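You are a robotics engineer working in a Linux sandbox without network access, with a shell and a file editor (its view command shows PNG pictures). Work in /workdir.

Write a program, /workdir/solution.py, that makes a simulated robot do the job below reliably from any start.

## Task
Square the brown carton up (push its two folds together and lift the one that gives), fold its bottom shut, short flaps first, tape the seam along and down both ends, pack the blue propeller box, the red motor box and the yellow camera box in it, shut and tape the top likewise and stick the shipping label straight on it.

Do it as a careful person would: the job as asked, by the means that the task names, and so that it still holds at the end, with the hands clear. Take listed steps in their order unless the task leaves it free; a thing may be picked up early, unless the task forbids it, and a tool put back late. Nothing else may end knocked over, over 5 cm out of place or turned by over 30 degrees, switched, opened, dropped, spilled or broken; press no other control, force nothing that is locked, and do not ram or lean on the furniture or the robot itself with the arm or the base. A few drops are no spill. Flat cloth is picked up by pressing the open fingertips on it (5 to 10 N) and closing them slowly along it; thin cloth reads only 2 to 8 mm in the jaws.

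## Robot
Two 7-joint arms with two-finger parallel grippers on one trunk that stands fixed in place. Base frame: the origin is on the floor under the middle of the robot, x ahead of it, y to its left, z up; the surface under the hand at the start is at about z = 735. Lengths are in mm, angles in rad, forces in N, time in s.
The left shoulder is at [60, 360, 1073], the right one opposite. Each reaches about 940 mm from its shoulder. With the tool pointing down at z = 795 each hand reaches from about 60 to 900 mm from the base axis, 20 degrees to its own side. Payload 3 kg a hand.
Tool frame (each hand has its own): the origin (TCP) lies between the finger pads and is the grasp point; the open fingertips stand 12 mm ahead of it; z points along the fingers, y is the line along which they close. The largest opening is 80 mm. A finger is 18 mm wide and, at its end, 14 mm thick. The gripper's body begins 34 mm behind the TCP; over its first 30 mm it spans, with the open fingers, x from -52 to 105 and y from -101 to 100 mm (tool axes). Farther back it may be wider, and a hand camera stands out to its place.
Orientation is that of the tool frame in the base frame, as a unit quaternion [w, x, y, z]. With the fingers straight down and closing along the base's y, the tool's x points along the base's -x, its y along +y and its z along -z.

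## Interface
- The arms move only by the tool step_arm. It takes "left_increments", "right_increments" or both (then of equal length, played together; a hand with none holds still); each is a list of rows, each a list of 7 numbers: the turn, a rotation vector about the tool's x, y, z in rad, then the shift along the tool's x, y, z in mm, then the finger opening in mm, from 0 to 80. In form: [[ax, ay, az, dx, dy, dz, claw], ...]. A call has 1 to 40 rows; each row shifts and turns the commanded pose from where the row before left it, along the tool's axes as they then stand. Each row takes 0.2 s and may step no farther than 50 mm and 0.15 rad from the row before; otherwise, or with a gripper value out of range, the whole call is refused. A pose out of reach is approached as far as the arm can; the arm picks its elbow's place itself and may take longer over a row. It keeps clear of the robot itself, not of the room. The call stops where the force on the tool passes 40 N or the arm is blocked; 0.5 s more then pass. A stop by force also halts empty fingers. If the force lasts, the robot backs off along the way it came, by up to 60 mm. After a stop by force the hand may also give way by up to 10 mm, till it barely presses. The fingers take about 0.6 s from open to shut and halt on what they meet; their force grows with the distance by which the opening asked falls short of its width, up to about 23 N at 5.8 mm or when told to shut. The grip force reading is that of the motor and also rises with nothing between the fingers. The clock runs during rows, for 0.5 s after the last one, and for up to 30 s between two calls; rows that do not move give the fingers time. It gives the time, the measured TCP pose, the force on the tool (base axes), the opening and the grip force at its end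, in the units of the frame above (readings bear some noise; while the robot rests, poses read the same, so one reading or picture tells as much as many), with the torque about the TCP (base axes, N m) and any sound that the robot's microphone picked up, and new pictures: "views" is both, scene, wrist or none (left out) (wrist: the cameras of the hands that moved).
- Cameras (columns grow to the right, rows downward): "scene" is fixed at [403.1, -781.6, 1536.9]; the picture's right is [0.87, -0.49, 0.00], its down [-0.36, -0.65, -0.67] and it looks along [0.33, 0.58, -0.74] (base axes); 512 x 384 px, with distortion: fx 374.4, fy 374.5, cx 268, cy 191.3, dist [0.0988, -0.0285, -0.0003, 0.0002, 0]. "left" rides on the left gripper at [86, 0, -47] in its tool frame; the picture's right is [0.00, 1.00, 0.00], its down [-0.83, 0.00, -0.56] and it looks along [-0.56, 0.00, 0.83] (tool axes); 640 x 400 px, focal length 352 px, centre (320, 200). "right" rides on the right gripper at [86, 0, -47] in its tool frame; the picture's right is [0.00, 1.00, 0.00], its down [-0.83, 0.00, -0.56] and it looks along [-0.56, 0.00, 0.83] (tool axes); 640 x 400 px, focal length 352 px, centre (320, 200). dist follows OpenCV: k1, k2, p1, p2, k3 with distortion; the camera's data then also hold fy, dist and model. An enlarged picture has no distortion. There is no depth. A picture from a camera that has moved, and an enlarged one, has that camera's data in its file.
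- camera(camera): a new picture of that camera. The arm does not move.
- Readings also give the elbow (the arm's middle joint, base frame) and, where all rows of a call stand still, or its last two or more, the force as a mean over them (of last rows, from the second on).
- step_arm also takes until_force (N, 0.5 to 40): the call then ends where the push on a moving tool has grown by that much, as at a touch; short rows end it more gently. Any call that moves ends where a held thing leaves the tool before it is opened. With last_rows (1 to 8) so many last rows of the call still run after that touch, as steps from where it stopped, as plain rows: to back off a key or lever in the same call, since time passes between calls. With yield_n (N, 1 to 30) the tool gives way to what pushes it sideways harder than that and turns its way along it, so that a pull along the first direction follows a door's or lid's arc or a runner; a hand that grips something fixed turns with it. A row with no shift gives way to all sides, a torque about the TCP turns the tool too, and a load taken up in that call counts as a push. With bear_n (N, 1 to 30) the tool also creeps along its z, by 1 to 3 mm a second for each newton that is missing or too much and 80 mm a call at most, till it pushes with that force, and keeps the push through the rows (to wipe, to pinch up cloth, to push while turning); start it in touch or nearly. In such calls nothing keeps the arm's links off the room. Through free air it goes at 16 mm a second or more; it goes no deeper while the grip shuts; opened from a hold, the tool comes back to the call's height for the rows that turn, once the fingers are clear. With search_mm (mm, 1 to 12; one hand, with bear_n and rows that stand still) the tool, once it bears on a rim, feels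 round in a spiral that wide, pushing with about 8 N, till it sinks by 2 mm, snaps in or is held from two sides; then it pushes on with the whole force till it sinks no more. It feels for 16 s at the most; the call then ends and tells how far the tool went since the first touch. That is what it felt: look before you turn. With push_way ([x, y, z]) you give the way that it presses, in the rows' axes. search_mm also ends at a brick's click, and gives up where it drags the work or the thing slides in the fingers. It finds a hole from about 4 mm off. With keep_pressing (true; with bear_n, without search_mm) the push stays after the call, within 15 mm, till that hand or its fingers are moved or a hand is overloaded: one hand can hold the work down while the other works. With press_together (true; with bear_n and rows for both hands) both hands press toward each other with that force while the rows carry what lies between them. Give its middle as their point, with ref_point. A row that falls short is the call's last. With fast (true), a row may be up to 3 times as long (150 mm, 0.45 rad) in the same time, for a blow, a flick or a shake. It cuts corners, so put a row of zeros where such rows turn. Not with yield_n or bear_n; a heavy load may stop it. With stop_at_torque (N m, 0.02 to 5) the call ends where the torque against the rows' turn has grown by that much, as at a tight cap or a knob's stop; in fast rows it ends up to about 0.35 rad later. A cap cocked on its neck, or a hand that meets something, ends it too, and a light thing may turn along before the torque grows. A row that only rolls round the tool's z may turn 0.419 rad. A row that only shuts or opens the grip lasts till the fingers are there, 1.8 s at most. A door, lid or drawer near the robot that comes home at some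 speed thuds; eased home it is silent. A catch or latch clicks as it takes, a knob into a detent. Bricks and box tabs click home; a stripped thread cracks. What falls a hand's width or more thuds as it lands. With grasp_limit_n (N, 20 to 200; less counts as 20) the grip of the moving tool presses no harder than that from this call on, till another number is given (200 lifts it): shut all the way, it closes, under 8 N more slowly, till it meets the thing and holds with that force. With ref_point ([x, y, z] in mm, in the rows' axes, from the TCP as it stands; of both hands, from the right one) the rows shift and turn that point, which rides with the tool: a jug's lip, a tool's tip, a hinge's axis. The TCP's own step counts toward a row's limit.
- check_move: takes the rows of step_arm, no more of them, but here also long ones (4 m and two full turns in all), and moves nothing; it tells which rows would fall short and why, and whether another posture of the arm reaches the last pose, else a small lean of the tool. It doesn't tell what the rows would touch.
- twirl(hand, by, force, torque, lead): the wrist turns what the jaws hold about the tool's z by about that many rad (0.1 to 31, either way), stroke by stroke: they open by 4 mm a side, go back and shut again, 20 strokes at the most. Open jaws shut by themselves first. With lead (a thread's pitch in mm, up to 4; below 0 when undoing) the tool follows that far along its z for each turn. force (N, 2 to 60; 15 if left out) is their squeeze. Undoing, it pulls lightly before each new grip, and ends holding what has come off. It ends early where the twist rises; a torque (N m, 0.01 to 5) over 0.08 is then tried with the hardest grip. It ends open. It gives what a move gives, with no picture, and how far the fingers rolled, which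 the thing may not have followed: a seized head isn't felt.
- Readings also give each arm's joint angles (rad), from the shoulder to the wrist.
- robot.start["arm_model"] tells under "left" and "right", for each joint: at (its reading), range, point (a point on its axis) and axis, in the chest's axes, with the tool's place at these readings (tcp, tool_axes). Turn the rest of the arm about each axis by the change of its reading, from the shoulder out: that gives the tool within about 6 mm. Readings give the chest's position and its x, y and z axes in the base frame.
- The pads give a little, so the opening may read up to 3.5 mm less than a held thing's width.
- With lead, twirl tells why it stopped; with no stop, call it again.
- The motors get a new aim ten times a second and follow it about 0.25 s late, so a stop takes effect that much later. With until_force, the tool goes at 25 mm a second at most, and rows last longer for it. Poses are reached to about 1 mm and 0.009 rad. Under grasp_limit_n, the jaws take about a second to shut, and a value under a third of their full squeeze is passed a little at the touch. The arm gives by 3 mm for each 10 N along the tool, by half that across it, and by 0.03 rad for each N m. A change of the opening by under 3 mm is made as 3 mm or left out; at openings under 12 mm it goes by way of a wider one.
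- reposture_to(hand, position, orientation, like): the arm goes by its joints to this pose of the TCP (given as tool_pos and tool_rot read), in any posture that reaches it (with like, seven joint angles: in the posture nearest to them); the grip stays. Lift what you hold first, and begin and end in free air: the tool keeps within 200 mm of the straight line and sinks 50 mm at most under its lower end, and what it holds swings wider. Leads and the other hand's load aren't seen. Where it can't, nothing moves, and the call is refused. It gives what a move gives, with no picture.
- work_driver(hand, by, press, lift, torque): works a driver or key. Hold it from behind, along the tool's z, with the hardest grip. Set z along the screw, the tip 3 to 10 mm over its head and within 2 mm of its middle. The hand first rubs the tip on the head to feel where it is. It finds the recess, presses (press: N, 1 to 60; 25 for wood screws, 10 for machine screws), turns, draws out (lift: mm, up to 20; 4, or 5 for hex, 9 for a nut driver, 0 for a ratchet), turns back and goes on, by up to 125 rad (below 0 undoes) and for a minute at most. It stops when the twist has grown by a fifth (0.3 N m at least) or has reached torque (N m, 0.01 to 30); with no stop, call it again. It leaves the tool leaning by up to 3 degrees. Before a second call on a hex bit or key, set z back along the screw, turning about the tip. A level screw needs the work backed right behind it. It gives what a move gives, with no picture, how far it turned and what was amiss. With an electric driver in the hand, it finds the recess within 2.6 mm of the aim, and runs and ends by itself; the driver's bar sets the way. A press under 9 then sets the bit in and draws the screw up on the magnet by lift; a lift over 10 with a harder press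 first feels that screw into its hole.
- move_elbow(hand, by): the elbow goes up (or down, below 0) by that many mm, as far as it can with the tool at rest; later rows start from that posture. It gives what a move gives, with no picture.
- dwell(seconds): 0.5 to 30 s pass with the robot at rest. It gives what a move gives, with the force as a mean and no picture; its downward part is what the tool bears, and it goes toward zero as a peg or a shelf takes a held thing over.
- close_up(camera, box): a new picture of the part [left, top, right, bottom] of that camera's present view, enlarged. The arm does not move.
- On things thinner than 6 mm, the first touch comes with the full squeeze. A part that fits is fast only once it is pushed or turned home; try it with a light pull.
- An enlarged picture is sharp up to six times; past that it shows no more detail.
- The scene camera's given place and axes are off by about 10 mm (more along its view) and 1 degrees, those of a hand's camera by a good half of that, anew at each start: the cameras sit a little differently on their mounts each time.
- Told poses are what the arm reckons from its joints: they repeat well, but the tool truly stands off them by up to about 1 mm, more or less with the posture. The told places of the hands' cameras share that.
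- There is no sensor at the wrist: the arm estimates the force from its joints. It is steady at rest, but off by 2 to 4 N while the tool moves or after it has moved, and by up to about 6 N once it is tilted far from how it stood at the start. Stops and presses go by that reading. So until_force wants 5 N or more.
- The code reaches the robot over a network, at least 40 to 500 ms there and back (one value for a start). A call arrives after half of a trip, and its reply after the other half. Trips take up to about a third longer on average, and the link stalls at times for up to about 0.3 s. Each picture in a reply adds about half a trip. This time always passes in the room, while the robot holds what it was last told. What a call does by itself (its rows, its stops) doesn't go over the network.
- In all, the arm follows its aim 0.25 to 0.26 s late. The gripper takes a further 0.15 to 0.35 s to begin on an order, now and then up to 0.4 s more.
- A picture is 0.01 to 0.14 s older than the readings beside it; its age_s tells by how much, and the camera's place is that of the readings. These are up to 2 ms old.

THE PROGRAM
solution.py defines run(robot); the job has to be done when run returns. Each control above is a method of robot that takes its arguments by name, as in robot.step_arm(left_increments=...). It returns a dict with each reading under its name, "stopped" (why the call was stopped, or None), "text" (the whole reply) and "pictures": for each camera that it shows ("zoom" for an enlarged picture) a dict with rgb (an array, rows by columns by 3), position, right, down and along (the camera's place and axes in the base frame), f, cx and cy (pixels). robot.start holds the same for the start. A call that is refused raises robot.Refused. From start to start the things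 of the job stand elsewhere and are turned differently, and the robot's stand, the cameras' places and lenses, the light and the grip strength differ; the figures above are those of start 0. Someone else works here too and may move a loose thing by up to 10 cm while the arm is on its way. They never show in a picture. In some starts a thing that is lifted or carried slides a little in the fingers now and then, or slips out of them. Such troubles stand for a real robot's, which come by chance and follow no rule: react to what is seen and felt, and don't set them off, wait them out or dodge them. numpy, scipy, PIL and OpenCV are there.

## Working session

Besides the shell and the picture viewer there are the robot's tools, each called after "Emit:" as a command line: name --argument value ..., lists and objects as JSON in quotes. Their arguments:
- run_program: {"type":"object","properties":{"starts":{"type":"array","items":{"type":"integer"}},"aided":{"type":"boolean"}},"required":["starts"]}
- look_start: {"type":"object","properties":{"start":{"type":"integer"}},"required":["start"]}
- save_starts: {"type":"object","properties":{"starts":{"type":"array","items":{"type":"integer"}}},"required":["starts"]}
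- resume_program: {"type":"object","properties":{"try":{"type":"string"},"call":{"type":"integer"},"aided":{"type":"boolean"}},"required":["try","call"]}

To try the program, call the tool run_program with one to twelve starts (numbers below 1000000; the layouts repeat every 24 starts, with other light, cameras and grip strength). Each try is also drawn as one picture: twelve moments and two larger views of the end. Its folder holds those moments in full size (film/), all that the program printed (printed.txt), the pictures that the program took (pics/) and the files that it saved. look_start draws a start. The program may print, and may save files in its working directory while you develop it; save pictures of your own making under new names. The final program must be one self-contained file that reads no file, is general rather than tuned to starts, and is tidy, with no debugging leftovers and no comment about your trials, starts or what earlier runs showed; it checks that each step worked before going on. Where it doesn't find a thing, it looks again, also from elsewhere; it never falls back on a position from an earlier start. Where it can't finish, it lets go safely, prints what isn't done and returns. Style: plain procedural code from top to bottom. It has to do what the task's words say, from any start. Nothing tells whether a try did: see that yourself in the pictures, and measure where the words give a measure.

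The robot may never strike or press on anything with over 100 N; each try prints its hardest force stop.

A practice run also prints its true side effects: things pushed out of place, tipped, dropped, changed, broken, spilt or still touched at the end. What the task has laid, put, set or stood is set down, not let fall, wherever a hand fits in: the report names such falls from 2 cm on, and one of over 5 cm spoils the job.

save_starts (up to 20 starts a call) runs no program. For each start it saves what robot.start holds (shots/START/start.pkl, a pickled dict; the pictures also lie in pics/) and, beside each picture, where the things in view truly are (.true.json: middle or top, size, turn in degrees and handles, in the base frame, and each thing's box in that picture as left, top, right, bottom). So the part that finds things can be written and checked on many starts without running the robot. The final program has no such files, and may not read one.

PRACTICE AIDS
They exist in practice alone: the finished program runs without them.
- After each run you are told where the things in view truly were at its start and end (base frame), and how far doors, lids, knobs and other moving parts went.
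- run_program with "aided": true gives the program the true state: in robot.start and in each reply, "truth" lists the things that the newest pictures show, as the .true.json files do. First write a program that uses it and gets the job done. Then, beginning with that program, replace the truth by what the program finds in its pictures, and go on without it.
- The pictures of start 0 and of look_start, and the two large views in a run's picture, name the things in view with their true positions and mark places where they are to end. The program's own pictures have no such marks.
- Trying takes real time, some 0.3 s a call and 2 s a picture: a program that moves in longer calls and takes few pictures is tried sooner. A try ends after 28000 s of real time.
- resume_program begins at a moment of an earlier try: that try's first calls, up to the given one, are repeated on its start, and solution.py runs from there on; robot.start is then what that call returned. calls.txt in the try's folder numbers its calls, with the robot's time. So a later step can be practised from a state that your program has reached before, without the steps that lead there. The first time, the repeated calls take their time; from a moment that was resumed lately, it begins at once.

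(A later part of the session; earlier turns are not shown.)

```bash
cd /workdir; cat src/2see.py src/3find.py
```

```text
# ---------------------------------------------------------------- pictures

def photograph(hand):
    picture = S.robot.camera(camera=hand)['pictures'][hand]
    return dict(picture, hand=hand, opening=width(hand))


def camera(picture, mount=None):
    """The place and axes of the camera, corrected for how it sits on its mount."""
    mount = S.mount[picture['hand']] if mount is None else mount
    R = np.column_stack([picture['right'], picture['down'], picture['along']])
    return picture['position'] + R @ mount[:3], R @ Rotation.from_rotvec(np.radians(mount[3:])).as_matrix()


def project(picture, points):
    """Pixel columns and rows of points in the base frame."""
    p, R = camera(picture)
    q = (points - p) @ R
    return q[..., :2] / np.maximum(q[..., 2:], 1e-3) * picture['f'] + vec(picture['cx'] - .5, picture['cy'] - .5)


def on_plane(picture, pixels, z, mount=None):
    """The points at height z that these pixels show."""
    p, R = camera(picture, mount)
    flat = (pixels - vec(picture['cx'] - .5, picture['cy'] - .5)) / picture['f']
    rays = np.concatenate([flat, np.ones_like(flat[..., :1])], -1) @ R.T
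    return p + rays * ((z - p[2]) / rays[..., 2:])


def sample(image, pixels):
    """Values of an image between its pixels."""
    flat = pixels.reshape(-1, 2).astype(np.float32)
    padded = np.concatenate([flat, np.zeros((-len(flat) % 1000, 2), np.float32)]).reshape(-1, 1000, 2)
    values = cv2.remap(image, padded, None, cv2.INTER_LINEAR, borderMode=cv2.BORDER_REPLICATE)
    return values.reshape(-1, *image.shape[2:])[:len(flat)].reshape(*pixels.shape[:-1], *image.shape[2:])


def in_view(picture, pixels):
    """Which pixels lie in the picture and are not covered by the camera's own fingers."""
    u, v = pixels[..., 0], pixels[..., 1]
    rows, columns = picture['rgb'].shape[:2]
    aside = np.abs(u - picture['cx']) - 3.6 * picture['opening'] / 2
    finger = (v > 280) & (aside > -25) & (aside < 90 + (v - 280))
    return (u > 2) & (v > 2) & (u < columns - 3) & (v < rows - 3) & ~finger


def grid(xs, ys, z):
    return np.stack(np.broadcast_arrays(xs[:, None], ys[None, :], z), -1)


def fingertip_marks(pictures):
    """The row of each open fingertip's top edge and the column of its inner side; it is dark in every view."""
    light = np.log(np.max([cv2.GaussianBlur(p['rgb'].astype(np.float32).max(2), (0, 0), .8) for p in pictures], 0) + 20)
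    marks, middle = [], light.shape[1] // 2
    for side in (-1, 1):
        half = light[240:, middle:] if side > 0 else light[240:, middle - 1::-1]
        dark = (half < .6 * np.percentile(half, 1) + .4 * np.median(half[:, :80])).astype(np.uint8)
        _, patches, stats, _ = cv2.connectedComponentsWithStats(cv2.morphologyEx(dark, cv2.MORPH_OPEN, np.ones((9, 9))))
        pad = patches == 1 + np.argmax(stats[1:, cv2.CC_STAT_AREA])
        top = np.argmax(pad.sum(1) > 15)
        inner = np.argmax(pad[top:top + 45].sum(0) > 5)
        fall = np.maximum(-np.diff(half[top - 4:top + 5, inner + 16:inner + 36].mean(1)), 1e-6) ** 2
        marks += [240 + top + np.average(np.arange(-3., 5), weights=fall), middle - .5 + side * inner]
    return vec(*marks)


# Those marks in the camera's axes.
FINGERTIPS = np.array([(-46, 32.5, 92), (-40, 38, 99.2), (46, 32.5, 92), (40, 38, 99.2)])


def table_matches(pictures):
    """For pairs of pictures, the pixels at which both show the same spots of the table's grain.

    With each spot goes a matrix that weighs an error by how well the grain pins it down in that direction.
    """
    size, half, search = 1.25, 14, 14
    floor = grid(np.arange(S.edge, S.edge + 430, size), np.arange(-880, S.end, size), TABLE)
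    local = (floor - axes(S.carton)[0]) @ rot(Z, S.carton[2]) + Y * 85
    bare = (np.abs(local[..., 0]) > 150) | (np.abs(local[..., 1]) > 215)
    maps = []
    for picture in pictures:
        pixels = project(picture, floor)
        grey = np.log(sample(cv2.GaussianBlur(picture['rgb'].astype(np.float32).mean(2), (0, 0), .7), pixels) + 20)
        shown = in_view(picture, pixels).astype(np.uint8)
        seen = cv2.erode(shown * bare, np.ones((2 * half + 1,) * 2), borderValue=0)
        inside = cv2.erode(shown, np.ones((2 * (half + search) + 1,) * 2), borderValue=0)
        maps.append((cv2.GaussianBlur(grey, (0, 0), .8) - cv2.GaussianBlur(grey, (0, 0), 4), seen, inside))
    pairs = []
    for i, j in zip(*np.triu_indices(len(pictures), 1)):
        (a, seen, _), (b, _, inside) = maps[i], maps[j]
        corners = cv2.goodFeaturesToTrack(np.clip(a, -.03, .03), 250, .002, 12, mask=seen & inside, blockSize=15)
        spots, weights = [], []
        for c, r in [] if corners is None else corners[:, 0].astype(int):
            reach = half + search
            match = cv2.matchTemplate(b[r - reach:r + reach + 1, c - reach:c + reach + 1],
                                      a[r - half:r + half + 1, c - half:c + half + 1], cv2.TM_CCOEFF_NORMED)
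            m, n = np.unravel_index(match.argmax(), match.shape)
            if match.max() > .6 and 0 < min(m, n) and max(m, n) < 2 * search:
                top = match[m - 1:m + 2, n - 1:n + 2].astype(float)
                skew = np.diff(np.diff(top[::2, ::2], axis=0))[0, 0] / 4
                curve = -np.array([[np.diff(top[:, 1], 2)[0], skew], [skew, np.diff(top[1], 2)[0]]])
                sharpness, ways = np.linalg.eigh(curve)
                if sharpness[0] > 0:
                    peak = np.linalg.solve(curve, vec(top[2, 1] - top[0, 1], top[1, 2] - top[1, 0]) / 2)
                    spots.append([floor[r, c], floor[r, c] + size * vec(*vec(m, n) - search + peak, 0)])
                    weights.append(np.sqrt(sharpness / sharpness[1])[:, None] * ways.T)
        if spots:
            ends = [(pictures[k], project(pictures[k], np.array(spots)[:, end])) for end, k in enumerate((i, j))]
            pairs.append((ends, np.array(weights)))
    return pairs


def calibrate(views):
    """Find how the cameras sit on their mounts, from their own fingertips and from the table's grain."""
    pairs = table_matches(views['left'] + views['right'])
    marks = {hand: fingertip_marks(views[hand]) for hand in HANDS}

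    def misfit(mounts):
        mount = dict(zip(HANDS, mounts.reshape(2, 6)))
        gaps = []
        for ends, weights in pairs:
            first, second = (on_plane(p, pixels, TABLE, mount[p['hand']])[:, :2] for p, pixels in ends)
            gaps.append(np.einsum('nij,nj->ni', weights, first - second))
        for hand, m in mount.items():
            p, q = views[hand][0], (FINGERTIPS - m[:3]) @ Rotation.from_rotvec(np.radians(m[3:])).as_matrix()
            pixels = q[:, :2] / q[:, 2:] * p['f'] + vec(p['cx'] - .5, p['cy'] - .5)
            off = pixels[(0, 1, 2, 3), (1, 0, 1, 0)] - marks[hand]
            gaps += [np.outer([off[0] + off[2], 2 * off[1], 2 * off[3], 3 * (off[0] - off[2])], (.06, 0))]
        return np.concatenate(gaps)

    mounts = np.zeros(12)
    for scale in (8, 5, 3, 2, 1.5, 1, 1, .7, .7):
        weights = 1 / (1 + np.sum(misfit(mounts) ** 2, 1, keepdims=True) / scale ** 2)
        weights[-8:] *= 40
        mounts = least_squares(lambda m: np.append(misfit(m) * weights, m * np.tile([.2] * 3 + [2] * 3, 2)),
                               mounts, max_nfev=3).x
    S.mount = dict(zip(HANDS, mounts.reshape(2, 6)))

# ---------------------------------------------------------------- finding things

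def shades(picture):
    return np.log(picture['rgb'].astype(np.float32) + 20)


def colour_mask(picture, colour):
    red, green, blue = cv2.split(cv2.GaussianBlur(shades(picture), (0, 0), 1))
    mask = {'blue': (blue - red > .2) & (blue - green > .08),
            'red': (red - green > .4) & (red - green > 2.2 * (green - blue)),
            'yellow': (green - blue > .5) & (green - blue > 2.6 * (red - green)),
            'white': (red - blue < .16) & (blue > np.percentile(red, 90) - .3)}[colour]
    return mask.astype(np.uint8)


def blobs(picture, mask, z):
    """Outlines of a mask's patches, largest first, with their middles and areas at height z."""
    mask = cv2.morphologyEx(mask, cv2.MORPH_CLOSE, np.ones((5, 5)))
    found = []
    for contour in cv2.findContours(mask, cv2.RETR_EXTERNAL, cv2.CHAIN_APPROX_SIMPLE)[0]:
        hull = cv2.convexHull(contour)[:, 0]
        if cv2.contourArea(contour) > 60:
            points = on_plane(picture, hull.astype(float), z)[:, :2].astype(np.float32)
            found.append((hull, vec(*cv2.minAreaRect(points)[0]), cv2.contourArea(points)))
    return sorted(found, key=lambda blob: -blob[2])


def filled(picture, hulls):
    image = np.zeros(picture['rgb'].shape[:2], np.float32)
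    for hull in hulls:
        cv2.fillConvexPoly(image, hull, 1)
    return image


def overlap(picture, patch, place, *parts):
    """How well a patch of the picture agrees with the outline of a model's parts at a place, from 0 to 1."""
    corners = [project(picture, placed(place[None], np.array([edge[0] for edge in part]))[0]) for part in parts]
    model = filled(picture, [cv2.convexHull(c.round().astype(np.int32)) for c in corners])
    seen = in_view(picture, np.dstack(np.indices(patch.shape)[::-1]))
    return (model * patch)[seen].sum() / (np.maximum(model, patch)[seen].sum() + 1)


def loop(points):
    return [(vec(*a), vec(*b)) for a, b in zip(points, [*points[1:], points[0]])]


def rectangle(x0, x1, y0, y1, z):
    return loop([(x0, y0, z), (x1, y0, z), (x1, y1, z), (x0, y1, z)])


def cuboid(x0, x1, y0, y1, z0, z1):
    """The edges of a block; each names the outward normals of the faces that it bounds."""
    edges = rectangle(x0, x1, y0, y1, z1)
    normals = [-Y, X, Y, -X]
    for k, (a, b) in enumerate(rectangle(x0, x1, y0, y1, z0)):
        edges += [(a, b, normals[k]), (a, a + Z * (z1 - z0), normals[k], normals[k - 1])]
    return edges


def placed(places, points):
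    """Points of a model at each of the places."""
    c, s = cos(places[:, 2:]), sin(places[:, 2:])
    x, y, z = points.T
    return np.stack(np.broadcast_arrays(places[:, :1] + c * x - s * y, places[:, 1:2] + s * x + c * y, z), -1)


def fit(picture, image, edges, guess, span, turn, contrast=.2, unseen=0):
    """The place near the guess where a model's edges best match an image's, and the share that match.

    An edge out of view is rated 'unseen', on a scale from 0 for no match to 1 for a perfect one.
    """
    starts = np.array([edge[0] for edge in edges])
    ends = np.array([edge[1] for edge in edges])
    lengths = np.linalg.norm(ends - starts, axis=1)
    counts = np.ceil(lengths * 110 / lengths.sum()).astype(int)
    which = np.repeat(np.arange(len(edges)), counts)
    along = np.concatenate([(np.arange(n) + .5) / n for n in counts])[:, None]
    points = starts[which] * (1 - along) + ends[which] * along
    ahead = points + (ends - starts)[which] / lengths[which, None]
    faces = np.array([[*edge[2:], Z, Z][:2] if len(edge) != 3 else [edge[2]] * 2 for edge in edges])[which]
    eye = camera(picture)[0]
    pixel = np.linalg.norm(placed(vec(*guess)[None], points)[0].mean(0) - eye) / picture['f']
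    radius = np.linalg.norm(points[:, :2], axis=1).max()

    def rate(places, slopes):
        world = placed(places, points)
        pixels = project(picture, world)
        run = project(picture, placed(places, ahead)) - pixels
        run /= np.linalg.norm(run, axis=-1, keepdims=True) + 1e-9
        gx, gy = (sample(slope, pixels).reshape(*pixels.shape[:2], -1) for slope in slopes)
        across = np.sqrt(np.mean((gy * run[..., :1] - gx * run[..., 1:]) ** 2, -1))
        lengthwise = np.sqrt(np.mean((gx * run[..., :1] + gy * run[..., 1:]) ** 2, -1))
        normals = [placed(places * Z, faces[:, k]) for k in (0, 1)]
        facing = np.maximum(*[((eye - world) * n).sum(-1) for n in normals]) > 0
        match = across / (across + contrast) - .6 * lengthwise / (lengthwise + contrast)
        match = np.where(in_view(picture, pixels), match, unseen) * facing
        return match.sum(1) / facing.sum(1), (match > .25).sum(1) / facing.sum(1)

    def lattice(reach, step):
        return np.arange(-np.ceil(reach / step), np.ceil(reach / step) + 1) * step

    step = max(span / 14, 2 * pixel)
    offsets = np.meshgrid(lattice(span, step), lattice(span, step), lattice(turn, np.degrees(1.5 * step / radius)))
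    best = (guess + np.stack(offsets, -1).reshape(-1, 3))[:, None]
    around = np.stack(np.meshgrid(*[[0, -1, 1]] * 3), -1).reshape(-1, 3) * vec(1, 1, np.degrees(1 / radius))
    while step > pixel / 8:
        blur = max(.6 * step / pixel, 1)
        smooth = cv2.GaussianBlur(image, (0, 0), blur)
        slopes = [cv2.Sobel(smooth, -1, *order) * blur * .31 for order in ((1, 0), (0, 1))]
        if best.shape[1] == 1:
            batches = np.array_split(best[:, 0], len(best) // 2000 + 1)
            scores = np.concatenate([rate(batch, slopes)[0] for batch in batches])
            best = best[np.argsort(-scores)[:40], 0]
        step /= 2
        for _ in range(2):
            tries = best[:, None] + around * step
            scores = rate(tries.reshape(-1, 3), slopes)[0].reshape(len(best), -1)
            best = tries[np.arange(len(best)), scores.argmax(1)]
        best = best[np.argsort(-scores.max(1))[:max(len(best) // 2, 3)]]
    return best[0], rate(best[:1], slopes)[1][0]


def table_rim(picture, points):
    """How far the light falls across each of the rows of points, in the median."""
    pixels = project(picture, points)
    light = np.where(in_view(picture, pixels), sample(shades(picture)[..., 0], pixels), np.nan)
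    return np.median(np.nan_to_num(light[:-8] - light[8:]), axis=1)


def find_table(from_above, from_front):
    """The x of the table's front edge and the y of its left end."""
    xs, ys = np.arange(from_above['position'][0], 350, -1.), np.arange(200, 600.)
    edge = xs[4 + table_rim(from_above, grid(xs, np.arange(-50, 280, 5.), TABLE)).argmax()]
    fall = table_rim(from_front, grid(np.arange(edge + 20, edge + 230, 5.), ys, TABLE).swapaxes(0, 1))
    return edge, ys[4 + np.argmax(fall > .7 * fall.max())]


BOXES = {'blue': (140, 40, 30), 'red': (85, 45, 35), 'yellow': (60, 45, 35)}


def find_box(picture, colour):
    """The place of a box on the table and its length, width and height as it lies."""
    a, b, c = BOXES[colour]
    for hull, middle, area in blobs(picture, colour_mask(picture, colour), TABLE + c / 2):
        whole = in_view(picture, hull).all()
        on_table = middle[0] > S.edge - 20 and -330 < middle[1] < S.end + 10
        if on_table and .6 * b * (c if whole else a) < area < 4 * a * b:
            patch, results = filled(picture, [hull]), []
            image, span = np.dstack([shades(picture), patch]), 14 if whole else 14 + a / 4
            for size in ((a, b, c), (a, c, b), (b, c, a)):
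                edges = cuboid(-size[0] / 2, size[0] / 2, -size[1] / 2, size[1] / 2, TABLE, TABLE + size[2])
                place = fit(picture, image, edges, vec(*middle, 0), span, 90, unseen=.3)[0]
                results.append((overlap(picture, patch, place, edges), place, size))
                if results[0][0] > .88:
                    break
            agreement, place, size = max(results, key=lambda result: result[0] + .06 * (result[2][2] == c))
            if agreement > .75:
                return place, size


HANDLE = cuboid(-152.5, -26, -27, -8, 749.5, 778.5)
HUB = loop([(34 + 36 * cos(a), 10.5 + 36 * sin(a), 790) for a in range(0, 360, 20)])


def find_gun(picture):
    """The place of the tape gun, from its red handle and hub."""
    red = blobs(picture, colour_mask(picture, 'red'), 780)
    parts = [(hull, middle) for hull, middle, area in red if middle[1] < -170 and area > 1200][:2]
    if len(parts) == 2:
        lengths = [max(cv2.minAreaRect(on_plane(picture, p[0] * 1., 780)[:, :2].astype(np.float32))[1]) for p in parts]
        hub, handle = (parts[k][1] for k in np.argsort(lengths))
        yaw = bearing(hub - handle) - 12
        guess = vec(*hub - rot(Z, yaw)[:2, :2] @ vec(34, 10.5), yaw)
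        place, share = fit(picture, filled(picture, [part[0] for part in parts]), HANDLE + HUB, guess, 20, 12)
        if share > .45:
            return place


def confirm_gun(picture):
    """Whether a picture from close by shows the tape gun where it was seen before."""
    parts = [blob[0] for blob in blobs(picture, colour_mask(picture, 'red'), 780) if blob[2] > 300]
    patch = filled(picture, parts)
    place = fit(picture, patch, HANDLE + HUB, S.gun, 10, 4, unseen=.3)[0]
    return overlap(picture, patch, place, HANDLE, HUB) > .7 and np.linalg.norm(place[:2] - S.gun[:2]) < 9


LABEL = rectangle(-57, 57, -38, 38, 810)


def find_label(picture):
    """The place of the label on its feeder; its forward axis points from the free end to the feeder."""
    for hull, middle, area in blobs(picture, colour_mask(picture, 'white'), 810):
        if S.edge + 80 < middle[0] < S.edge + 520 and -250 < middle[1] < S.end and 4000 < area < 13000:
            place, share = fit(picture, shades(picture), LABEL, vec(*middle, 0), 25, 60, contrast=.4)
            if share > .6:
                return place


# The flat carton, about the middle of its lower long wall: bottom flaps toward -x, left fold at +y.
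FLAT = (loop([(-133, 117, 742.5), (133, 117, 742.5), (133, -48, 748.5), (137, -48, 749), (137, -287, 749),
              (-137, -287, 749), (-137, -48, 749), (-133, -48, 748.5)])
        + [(vec(s * 51, -48, 747), vec(s * 133, -48, 747)) for s in (-1, 1)])
# The squared carton on its side, in the same axes.
ROOF = rectangle(-136, 136, -120, 120, 911)
BOTTOM, TOP = 924, 840      # the height of the shut face when the bottom is up and when the top is up


def racked(edges, top):
    """The short flaps lock the carton 2.3 degrees short of square; turning it over mirrors the slant."""
    slant = .04 if top == BOTTOM else -.04
    return [(*(end + X * end[1] * slant for end in edge[:2]), *edge[2:]) for edge in edges]


def shut_edges(top):
    walls = cuboid(-123, 123, -88, 88, TABLE, top - 4)[4:]
    return racked(rectangle(-120, 120, -87.5, 87.5, top) + walls + [(vec(-118, 0, top), vec(118, 0, top))], top)


def standing_edges(top, spread, short_flaps_up=False):
    """The carton on end with its upper long flaps open, spread outward by an angle."""
    hinge, out, up = top - 1, 86.5 + 86 * sin(spread), top - 1 + 86 * cos(spread)
    edges = cuboid(-123, 123, -88, 88, TABLE, hinge - 2)[4:]
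    for s in (-1, 1):
        edges += loop([(-118, s * 86.5, hinge), (-118, s * out, up), (118, s * out, up), (118, s * 86.5, hinge)])[:3]
        if short_flaps_up:
            edges += loop([(s * 121.5, y, top + z) for y, z in ((-83, -1), (-83, 81), (83, 81), (83, -1))])[:3]
        else:
            edges += [(vec(s * 122, -85, hinge - 2), vec(s * 122, 85, hinge - 2))]
    return racked(edges, top)


SPREAD = 49     # how far the long top flaps lean outward during packing
OPEN = standing_edges(TOP, SPREAD, True)


def find_carton(picture, edges, guess, span=40, turn=12, least=.45):
    place, share = fit(picture, shades(picture), edges, guess, span, turn)
    if share > least:
        return place


def find_rack(picture, roof):
    """How many mm the lying carton's roof stands to the left of its floor, from the slant of its mouth."""
    middle, ahead, left = axes(roof, 910)
    light, racks = shades(picture).mean(2), np.arange(-40, 40, .5)
    down, across = np.linspace(.08, .92, 60)[:, None, None], np.arange(113, 131, .5)[:, None]

    def sharpness(rack, side):
        points = middle - ahead * 133 + left * side * across - (Z * 173 + left * rack) * down
        return np.sum(np.diff(sample(light, project(picture, points)).mean(0)) ** 2)

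    return racks[np.argmax([sharpness(rack, -1) * sharpness(rack, 1) for rack in racks])]


def viewpoint(target, distance, spin=0, lean=0):
    """The pose from which a hand's camera sees the target a little above the middle of its picture."""
    R = rot(Z, spin) @ rot(Y, -lean) @ DOWN
    return target - R @ (vec(86, 0, -47) + distance * vec(-.49, 0, .87)), R, 80


def around(target, distance, spins=(0, -35, 35), lean=0):
    """Viewpoints on a target from several sides, and then from higher up."""
    return [viewpoint(target, distance * far, spin, lean) for far in (1, 1.3) for spin in spins]


def seek(hand, what, finder, views, here=False):
    """Look for a thing from one viewpoint after another, if so asked beginning where the hand is."""
    for view in [None] * here + views:
        if view is not None:
            try:
                travel(over=min(SAFE, max(view[0][2], S.clear)), **{hand: view})
            except OutOfReach:
                pass
        found = finder(photograph(hand))
        if found is not None:
            return found
    raise Trouble(what + ' was not found')
```

```bash
cd /workdir; cat src/4boxes.py src/5carton.py
```

```text
# ---------------------------------------------------------------- survey

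def survey():
    """Calibrate the cameras, find everything and choose where to work."""
    views = [((vec(400, 150, 1190), rot(Y, -8) @ DOWN), (vec(400, -430, 1190), rot(Y, -8) @ DOWN)),
             ((vec(620, 260, 1080), rot(Z, -90) @ DOWN), (vec(620, -440, 1080), rot(Z, 90) @ DOWN)),
             ((vec(620, 100, 1000), rot(Z, 45) @ DOWN), (vec(620, -340, 1000), rot(Z, -45) @ DOWN))]
    pictures = {hand: [] for hand in HANDS}
    for left, right in views:
        travel(over=0, left=left, right=right)
        for hand in HANDS:
            pictures[hand].append(photograph(hand))
    S.clear = 900

    def first(hand, what, finder, y):
        for picture in pictures[hand]:
            found = finder(picture)
            if found is not None:
                return found
        return seek(hand, what, finder, around(vec(S.edge + 220, y, TABLE), 420))

    S.edge, S.end = find_table(pictures['left'][1], pictures['left'][0])
    guess = vec(S.edge + 190, -170, 0)
    S.carton = find_carton(pictures['right'][0], FLAT, guess, 150, 40, least=-1)
    calibrate(pictures)
    S.carton = first('right', 'the carton', lambda p: find_carton(p, FLAT, guess, 150, 40), -250)
    calibrate(pictures)     # the second round finds more of the grain
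    S.edge, S.end = find_table(pictures['left'][1], pictures['left'][0])
    S.boxes = {colour: first('left', f'the {colour} box', lambda p: find_box(p, colour), 120) for colour in BOXES}
    S.label = first('left', 'the label', find_label, 120)
    S.gun = first('right', 'the tape gun', find_gun, -560)
    roll = placed(S.gun[None], vec(35, 10, 0)[None])[0, 0]
    S.lying = vec(S.edge + 85, max(-135, roll[1] + 378), 0)
    S.standing = taping_place()
    S.upright = vec(min(S.standing[0] - 6, max(S.edge + 85, 630)), -120, -24)
    S.parking = max(S.lying[1] + 215, S.standing[1] + 225)


# ---------------------------------------------------------------- handling the boxes

# How each box is held for packing: the hand's lean, and how far from the box's middle it grips.
HOLDS = {'blue': (14, 11), 'red': (10, -22), 'yellow': (22, 10)}


def hand_points(opening):
    """Points on the outside of the fingers, the gripper's body and its camera, in tool axes."""
    half = opening / 2
    finger = (half, 12), (half + 14, 12), (half + 26, -8)
    points = [(x, s * y, z) for x in (-10, 10) for s in (-1, 1) for y, z in finger]
    points += [(x, y, z) for x in (-19, 19) for y in np.linspace(-102, 102, 9) for z in (-34, -100)]
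    points += [(x, y, z) for x in (-52, 80, 115) for y in (-17, 17) for z in (-45, -85)]
    return np.array(points + [(50 * cos(a), 50 * sin(a), z) for a in range(0, 360, 45) for z in (-112, -160, -200)])


def gap(points, solids):
    """The least distance from points to solids, each a place, half a length, half a width and a top."""
    least = np.inf
    for place, length, breadth, top in solids:
        local = (points - vec(*place[:2], top)) @ rot(Z, place[2])
        outside = np.stack([np.abs(local[..., 0]) - length, np.abs(local[..., 1]) - breadth, local[..., 2]], -1)
        distances = np.linalg.norm(np.maximum(outside, 0), axis=-1) + np.minimum(outside.max(-1), 0)
        least = np.minimum(least, distances.min(-1))
    return least


def feeder():
    return vec(*placed(S.label[None], vec(14, 0, 0)[None])[0, 0, :2], S.label[2]), 73, 60, 812


def obstacles(but, packing):
    """What stands around a box: the feeder, the other boxes and, at packing time, the open carton."""
    solids = [feeder()] + [(place, size[0] / 2, size[1] / 2, TABLE + size[2])
                           for colour, (place, size) in S.boxes.items() if colour != but]
    if S.erect or packing:
        carton = S.carton if S.erect else S.upright
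        solids += [(carton, 125, 158, 900), (carton, 125, 88, 925)]
    return solids


def reach(hand, p, R):
    """How far the wrist is from the shoulder, measured level."""
    return np.linalg.norm((p - 207 * R[:, 2] - SHOULDER[hand])[:2])


def comfort(p, R, opening, solids):
    """How well the left hand fits among solids and reaches a pose; None if it does not."""
    points, far = p + hand_points(opening) @ R.T, stretch('left', p, R)
    room = min(gap(points, solids), points[:, 2].min() - TABLE + 2)
    twist = wrap(lean_and_spin(R)[1] - bearing(p - SHOULDER['left']) + 45)
    if room > 4 and far < 705 and abs(twist) < 135:
        return min(room, 14) - abs(twist) / 20 - max(far - 660, 0) / 3


def best_grasp(colour, place, size, packing):
    """The roomiest way for the left hand to take a box, or None: a waypoint, and the tilt and offset of the hold."""
    ways = [HOLDS[colour]] if packing else [(tilt, share * (size[0] / 2 - 18))
                                            for tilt in (0, 10, -10, 20, -20, 32, 45) for share in (0, -.7, .7)]
    solids, opening, options = obstacles(colour, packing), min(size[1] + 20, 80), []
    for yaw in (place[2], place[2] + 180):
        for tilt, offset in ways:
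            for roll in (0, -6, 6, -12, 12):
                R = rot(Z, yaw) @ rot(X, roll) @ rot(Y, tilt) @ DOWN
                p = vec(*place[:2], TABLE + size[2] - 3) + rot(Z, yaw) @ X * offset
                score = comfort(p, R, opening, solids)
                if score is not None:
                    cost = abs(roll) + (abs(tilt) + abs(offset)) / 4 * (not packing)
                    options.append((score - cost, (p, R, opening), (tilt, offset)))
    return max(options, key=lambda option: option[0])[1:] if options else None


def held_at(place, z, hold):
    """The pose that brings the held box level to a place, its top at height z."""
    tilt, offset = hold
    return vec(*place[:2], z - 3) + rot(Z, place[2]) @ X * offset, rot(Z, place[2]) @ rot(Y, tilt) @ DOWN


def look_for_box(colour, here=False):
    """Look where the box was last, and then over the rest of the table."""
    last = vec(*S.boxes[colour][0][:2], TABLE)
    views = [viewpoint(last, 330), viewpoint(last, 430, -35), viewpoint(last, 430, 35)]
    views += [viewpoint(vec(S.edge + 130, y, TABLE), 460, spin) for y, spin in ((220, 0), (60, -90), (-80, -45))]
    S.boxes[colour] = seek('left', f'the {colour} box', lambda p: find_box(p, colour), views, here)


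def take_box(colour, packing):
    """Pick a box up with the left hand and tell how it is held; None if there is no way to take it so."""
    for attempt in range(6):
        place, size = S.boxes[colour]
        grasp = best_grasp(colour, place, size, packing)
        if grasp is None:
            return None
        travel(over=S.clear, left=shifted(grasp[0], Z * 50))
        look_for_box(colour, here=True)
        if np.linalg.norm(S.boxes[colour][0][:2] - place[:2]) > 15:
            continue
        grasp = best_grasp(colour, *S.boxes[colour], packing)
        if grasp is None:
            return None
        above = shifted(grasp[0], Z * 40)
        near = np.linalg.norm(above[0] - S.aim['left'][0]) < 25 and np.trace(above[1].T @ S.aim['left'][1]) > 2.95
        travel(over=0 if near else S.clear, left=above)
        if not go('left', grasp[0], step=12, until_force=12) and holds(grip('left', 0), colour):
            go('left', shifted(S.aim['left'], Z * 30), step=15)
            if holds(width('left'), colour):
                return grasp[1]
        let_go(colour)
    raise Trouble(f'the {colour} box could not be picked up')


def holds(opening, colour):
    return abs(opening + 1 - S.boxes[colour][1][1]) < 5


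def let_go(colour):
    grip('left', min(S.boxes[colour][1][1] + 14, 80))
    go('left', shifted(S.aim['left'], Z * 30), step=12)
    go('left', shifted(S.aim['left'], Z * 60))


def set_down(colour, spot, hold):
    """Stand the held box on the table and see where it has come to lie."""
    size = S.boxes[colour][1]
    goal = held_at(spot, TABLE + size[2], hold)
    travel(over=S.clear if S.erect else 865, left=shifted(goal, Z * 40))
    go('left', shifted(goal, Z * .5), step=8, until_force=12)
    S.boxes[colour] = (spot, size)
    let_go(colour)
    look_for_box(colour, here=True)


def find_fallen(colour):
    """Find a box again that has slipped out of the fingers."""
    S.boxes[colour] = (vec(*pose('left')[0][:2], 0), S.boxes[colour][1])
    grip('left', 80)
    look_for_box(colour)


def outline(place, size):
    points = grid(np.linspace(-.5, .5, 7) * size[0], np.linspace(-.5, .5, 3) * size[1], TABLE)
    return placed(place[None], points.reshape(-1, 3))[0]


def clear_of_the_work(place, size):
    """Whether a box is clear of the carton, and of the left hand's camera when the carton is turned over."""
    points = outline(place, size)
    return points[:, 1].min() > S.parking and gap(points, [(S.standing, 45, 250, 800)]) > 0


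def out_of_the_way(colour, place, size):
    return (S.erect or clear_of_the_work(place, size)) and best_grasp(colour, place, size, True) is not None


def parking_spot(colour, hold):
    """A free place for the held box; if there is a choice, one from where it can be taken for packing."""
    place, size = S.boxes[colour]
    solids, spots = obstacles(colour, False), []
    for x in np.arange(S.edge + 35, S.edge + 300, 15):
        for y in np.arange(S.parking + 25, S.end - 30, 15):
            for yaw in (0, -90, 90, 180):
                spot = vec(x, y, yaw)
                points = outline(spot, size)
                room = min(gap(points, solids) - 30, points[:, 0].min() - S.edge - 12, S.end - 12 - points[:, 1].max())
                free = room > -20 and points[:, 0].min() > S.edge + 8 and points[:, 1].max() < S.end - 8
                score = comfort(*held_at(spot, TABLE + size[2], hold), size[1] + 14, solids) if free else None
                if score is not None and clear_of_the_work(spot, size):
                    distance = np.linalg.norm(vec(x, y) - place[:2])
                    spots.append((min(room, 20) + min(room, 0) + score / 2 + min(y, 260) / 8 - distance / 40, spot))
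    spots = [spot for _, spot in sorted(spots, key=lambda s: -s[0])] + [place]
    return next((spot for spot in spots if out_of_the_way(colour, spot, size)), spots[0])


def best_nudge(colour):
    """A waypoint that presses the shut fingertips on a box and the way to draw it from there, or None."""
    (place, size), solids = S.boxes[colour], obstacles(colour, False)
    top, ahead, _ = axes(place, TABLE + size[2])
    leans = [np.eye(3)] + [rot(rot(Z, angle) @ X, 15) for angle in range(0, 360, 45)]
    presses = [shifted(touching(top + ahead * share * (size[0] - 30), Z, lean @ rot(Z, spin) @ DOWN), -Z * 5)
               for share in (0, -.25, .25, -.5, .5) for lean in leans for spin in range(0, 360, 15)]
    rated = [(score - np.linalg.norm(press[0] - top) / 8, press) for press in presses
             if (score := comfort(*press, solids)) is not None]
    options = []
    for way in [rot(Z, angle) @ X * length for angle in range(0, 360, 30) for length in (40, 70, 100)]:
        path = np.vstack([outline(place + way * share, size) for share in (.3, .6, 1)])
        room = gap(path, solids) - min(gap(outline(place, size), solids) - 4, 0)
        if (room > 3 and path[:, 0].min() > S.edge + 10 and path[:, 1].max() < S.end - 10
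                and best_grasp(colour, place + way * .7, size, False)):
            for score, press in sorted(rated, key=lambda rating: -rating[0])[:20]:
                if all(comfort(*shifted(press, way * share), solids) is not None for share in (.5, 1)):
                    options.append((score + min(room, 15) - np.linalg.norm(way) / 10, press, way))
                    break
    return max(options, key=lambda option: option[0])[1:] if options else None


def nudge(colour):
    """Draw a box that the hand cannot get round to where it can."""
    look_for_box(colour)
    plan = best_nudge(colour)
    if plan is None:
        raise Trouble(f'the {colour} box is out of reach')
    press, way = plan
    travel(over=S.clear, left=shifted(press, Z * 25))
    go('left', press, shifted(press, way), shifted(press, way + Z * 25), step=7)
    look_for_box(colour)


def put_aside(colour):
    """Move a box to where it is clear of the work and easy to take."""
    for attempt in range(7):
        if out_of_the_way(colour, *S.boxes[colour]):
            return
        try:
            hold = take_box(colour, False)
            if hold is None:
                nudge(colour)
                continue
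            set_down(colour, parking_spot(colour, hold), hold)
            if clear_of_the_work(*S.boxes[colour]):
                return
        except Slipped:
            find_fallen(colour)
    raise Trouble(f'the {colour} box could not be put aside')


def clear_the_table():
    """Put the boxes aside, from the left on; one that is hemmed in waits for its neighbours to go."""
    rest('right')
    done = []
    while waiting := [c for c, box in S.boxes.items() if c not in done and not out_of_the_way(c, *box)]:
        done.append(max(waiting, key=lambda c: (best_grasp(c, *S.boxes[c], False) is not None, S.boxes[c][0][1])))
        put_aside(done[-1])

# ---------------------------------------------------------------- squaring the carton

def look_at_flat(guess):
    middle = placed(guess[None], vec(0, -85, TABLE)[None])[0, 0]

    def finder(picture):
        place = find_carton(picture, FLAT, guess, 45, 20, least=.6)
        return find_carton(picture, FLAT, guess, 130, 35) if place is None else place

    S.carton = seek('right', 'the carton', finder, around(middle, 430))


def drag(goal, spot, spin=0):
    """Press the right hand's open fingertips on a spot of the carton and slide it toward a place."""
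    def pressing(place, lift=0):
        return placed(place[None], spot[None])[0, 0] + Z * lift, rot(Z, place[2] + spin) @ DOWN, 80

    way = goal - S.carton
    way[:2] += unit(way[:2]) * 6
    travel(over=spot[2] + 66, right=pressing(S.carton, 21))
    go('right', pressing(S.carton), step=6)
    go('right', pressing(S.carton + way * vec(.35, .5, .15)), pressing(S.carton + way), step=12, turn=3)
    go('right', pressing(S.carton + way, 36), step=18)


def drag_carton():
    """Slide the flat carton to the front of the table, where both hands reach it."""
    travel(over=S.clear, left=REST['left'])
    look_at_flat(S.carton)
    for attempt in range(6):
        way = S.lying - S.carton
        if np.linalg.norm(way[:2]) < 14 and abs(way[2]) < 4:
            return
        drag(S.lying, vec(0, -105, 754))
        look_at_flat(S.lying)
    raise Trouble('the flat carton could not be brought into reach')


def square_up(harder):
    """Push the two folds together and swing the one that gives up; False if the carton did not open."""
    fold, _, left = axes(S.carton)
    fold, Rc, low = fold + left * 120, rot(Z, S.carton[2]), 16

    def stop(angle, squeeze):
        aside = max(9, 52 - 52 * cos(angle) / sin(angle)) - squeeze
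        return fold + left * aside + Z * (low + 1.5 * (angle > 20)), Rc @ frame(-Z, Y), 50

    def catch(angle, squeeze):
        R = Rc @ rot(X, 6) @ DOWN
        corner = fold + left * (squeeze - 240 - 170 * cos(angle)) + Z * (170 * sin(angle) + 7.7 * cos(angle) + 2)
        return corner - Z * 80 * sin(6) - R @ vec(0, -40, 12), R, 80

    def through(*stages, step=6, **options):
        """Each stage is an angle of the walls and how far each hand presses in."""
        return move(left=[stop(*stage) for stage in stages], right=[catch(*stage) for stage in stages],
                    step=step, **options)

    def gives():
        """Push with about 29 N and lift the right fold; the hands come closer if the carton opens."""
        with suppress(Blocked):
            through((2, 11))
            push, flat = (force('left') - force('right')) @ left / 2, (pose('left')[0] - pose('right')[0]) @ left
            if push > 10:
                full = min(1 + 10 * (29 + 1.5 * harder) / push, 19)
                through((2, full - 2), (2, full), (4, full), (6, full - 1))
                through((9, 10), (14, 6), (20, 5))
                return (pose('left')[0] - pose('right')[0]) @ left < flat - 5.5
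        return False

    travel(over=S.clear, left=shifted(stop(2, -12), Z * 20), right=shifted(catch(2, -12), Z * 20))
    if through((2, -12), step=5, until_force=12):
        return False
    low += TABLE + 14.5 - .6 * harder - pose('left')[0][2]      # the fold gives only when it is pushed very low down
    if not gives():
        through((2, 3), (2, -12))
        return False
    for attempt in range(3):
        with suppress(Blocked):
            ahead = [angle for angle in (30, 45, 53, 60, 70, 80) if catch(angle, 5)[0][2] > pose('right')[0][2]]
            through(*[(angle, 5 - 2 * attempt) for angle in ahead], (90, 5))
            go('left', shifted(S.aim['left'], left * 25), shifted(S.aim['left'], left * 60 + Z * 150))
            S.carton = vec(*(fold - left * 125)[:2], S.carton[2])
            return True
    raise Trouble('the carton jammed half open')


def step_onto_roof():
    """Walk the right hand's fingertips from the carton's edge onto its roof; one of them always stays pressed on."""
    left = axes(S.carton)[2]

    def stepping(foot, side, tilt, opening):
        R = rot(Z, S.carton[2]) @ rot(X, tilt) @ DOWN
        return foot - R @ vec(0, side * (opening / 2 + 7), 12), R, opening

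    foot = S.aim['right'][0] + S.aim['right'][1] @ vec(0, 47, 12) - Z * 2
    openings = range(80, 15, -8)
    go('right', stepping(foot, 1, -7, 80), *[stepping(foot, 1, -7, o) for o in [*openings, 16, 16]], turn=3)
    foot = foot - left * 30
    go('right', stepping(foot, -1, 7, 16), *[stepping(foot, -1, 7, o) for o in [*openings[::-1], 80, 80]],
       stepping(foot - Z * 6, -1, 0, 80), turn=3)


def true_up():
    """Look into the lying carton and slide its roof until the walls stand plumb."""
    middle, ahead, _ = axes(S.carton, 820)

    def finder(picture):
        roof = find_carton(picture, ROOF, S.carton, 35, 10)
        return None if roof is None else (roof, find_rack(picture, roof))

    travel(over=S.clear, left=viewpoint(middle - ahead * 110 + Y * 190, 330, -20, 15))
    views = around(middle - ahead * 90, 330, (-20, -35), 15)
    for attempt in range(3):
        roof, rack = seek('left', 'the squared carton', finder, views, here=attempt > 0)
        left = axes(roof)[2]
        S.carton = roof - left * rack
        if abs(rack + 2) < 1.6:
            return
        go('right', shifted(S.aim['right'], -left * (rack + 2)), step=4)
    if abs(rack + 2) > 3:
        raise Trouble('the carton would not stand square')


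def crease_bottom_short_flaps():
    """Fold the short flaps into the lying carton, so far that they spring back to a right angle."""
    middle, ahead, left = axes(S.carton, 795)
    level = pointing(S.carton[2], 0)

    def pushing(side, angle):
        """The hand slants round the far flap's tip at first, and toward the end wall at last."""
        slant = np.interp(angle, (-15, 60, 90, 165), (-15 * (side < 0), 0, 0, 20 * side))
        arm = np.interp(angle, (0, 60, 110, 170), (70, 56, 47, 42))
        normal = left * side * cos(angle) - ahead * sin(angle)
        point = middle - ahead * (47 + arm * cos(angle)) + left * side * (118 - arm * sin(angle))
        return touching(point + 2 * normal, normal, rot(Z, slant) @ level)

    def outside(y):
        return middle - ahead * 160 + left * y, level

    near = vec(max(S.edge - 100, 390), S.carton[1] + 250, 940)
    travel(over=960, left=(near, rot(Z, -45) @ DOWN, 0))
    reposture((near, level), POSTURES['level'])
    go('left', outside(170))
    for side in (1, -1):
        start = pushing(side, -17)
        go('left', back_off(start, 34), start, step=25)
        if go('left', *[pushing(side, angle) for angle in np.linspace(0, 182, 16)], step=8, turn=4, until_force=24):
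            raise Trouble('a short flap jammed')
        eased = shifted(pushing(side, 165), -ahead * 10)
        go('left', eased, shifted(eased, -ahead * 60), outside(side * 60), step=15)
        go('right', shifted(S.aim['right'], left * 5 if side > 0 else Z * 40 - left * 10), step=8)


def stand_bottom_up():
    """Pinch the upper long flap and swing the carton on end."""
    S.clear = 1000
    S.carton = seek('right', 'the squared carton', lambda p: find_carton(p, ROOF, S.carton),
                    around(vec(*S.carton[:2], 910), 330, (90, 60, 0)))
    rest('right')
    middle, ahead, _ = axes(S.carton, 821.5)
    pinch, R = middle - ahead * 109 + Z * 87, pointing(S.carton[2], 0, -90)

    def carrying(share, lift):
        tip = 90 * min(share, 1)
        spin = (S.standing[2] + 90 - S.carton[2]) * share / 2
        Q = rot(Z, spin + S.carton[2]) @ rot(Y, tip) @ rot(Z, -S.carton[2])
        spot = S.carton[:2] + (S.standing[:2] - S.carton[:2]) * share / 2
        return vec(*spot, TABLE + 137 * sin(tip) + 87 * cos(tip) + lift) + Q @ (pinch - middle), Q @ R

    go('left', (pinch - ahead * 75, R, 50))
    go('left', (pinch, R), step=15)
    if not 1 < grip('left', 0) < 7:
        raise Trouble('the long flap was missed')
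    go('left', *[carrying(share, 20) for share in np.linspace(0, 2, 13)], step=25)
    go('left', carrying(2, 0), step=5)
    grip('left', 30)
    go('left', shifted(S.aim['left'], Z * 60))
    S.carton, S.clear, S.erect = S.standing.copy(), SAFE, True


def look_at_carton(z, *models, here=False):
    """Find the standing carton with the right hand's camera; it looks like one of the models."""
    def finder(picture):
        fits = [fit(picture, shades(picture), edges, S.carton, 110, 25) for edges in models]
        place, share = max(fits, key=lambda found: found[1])
        return place if share > .45 else None

    views = around(vec(*S.carton[:2], z), 400, S.carton[2] + vec(90, 60, 0), 15)
    S.carton = seek('right', 'the carton', finder, views, here)
```

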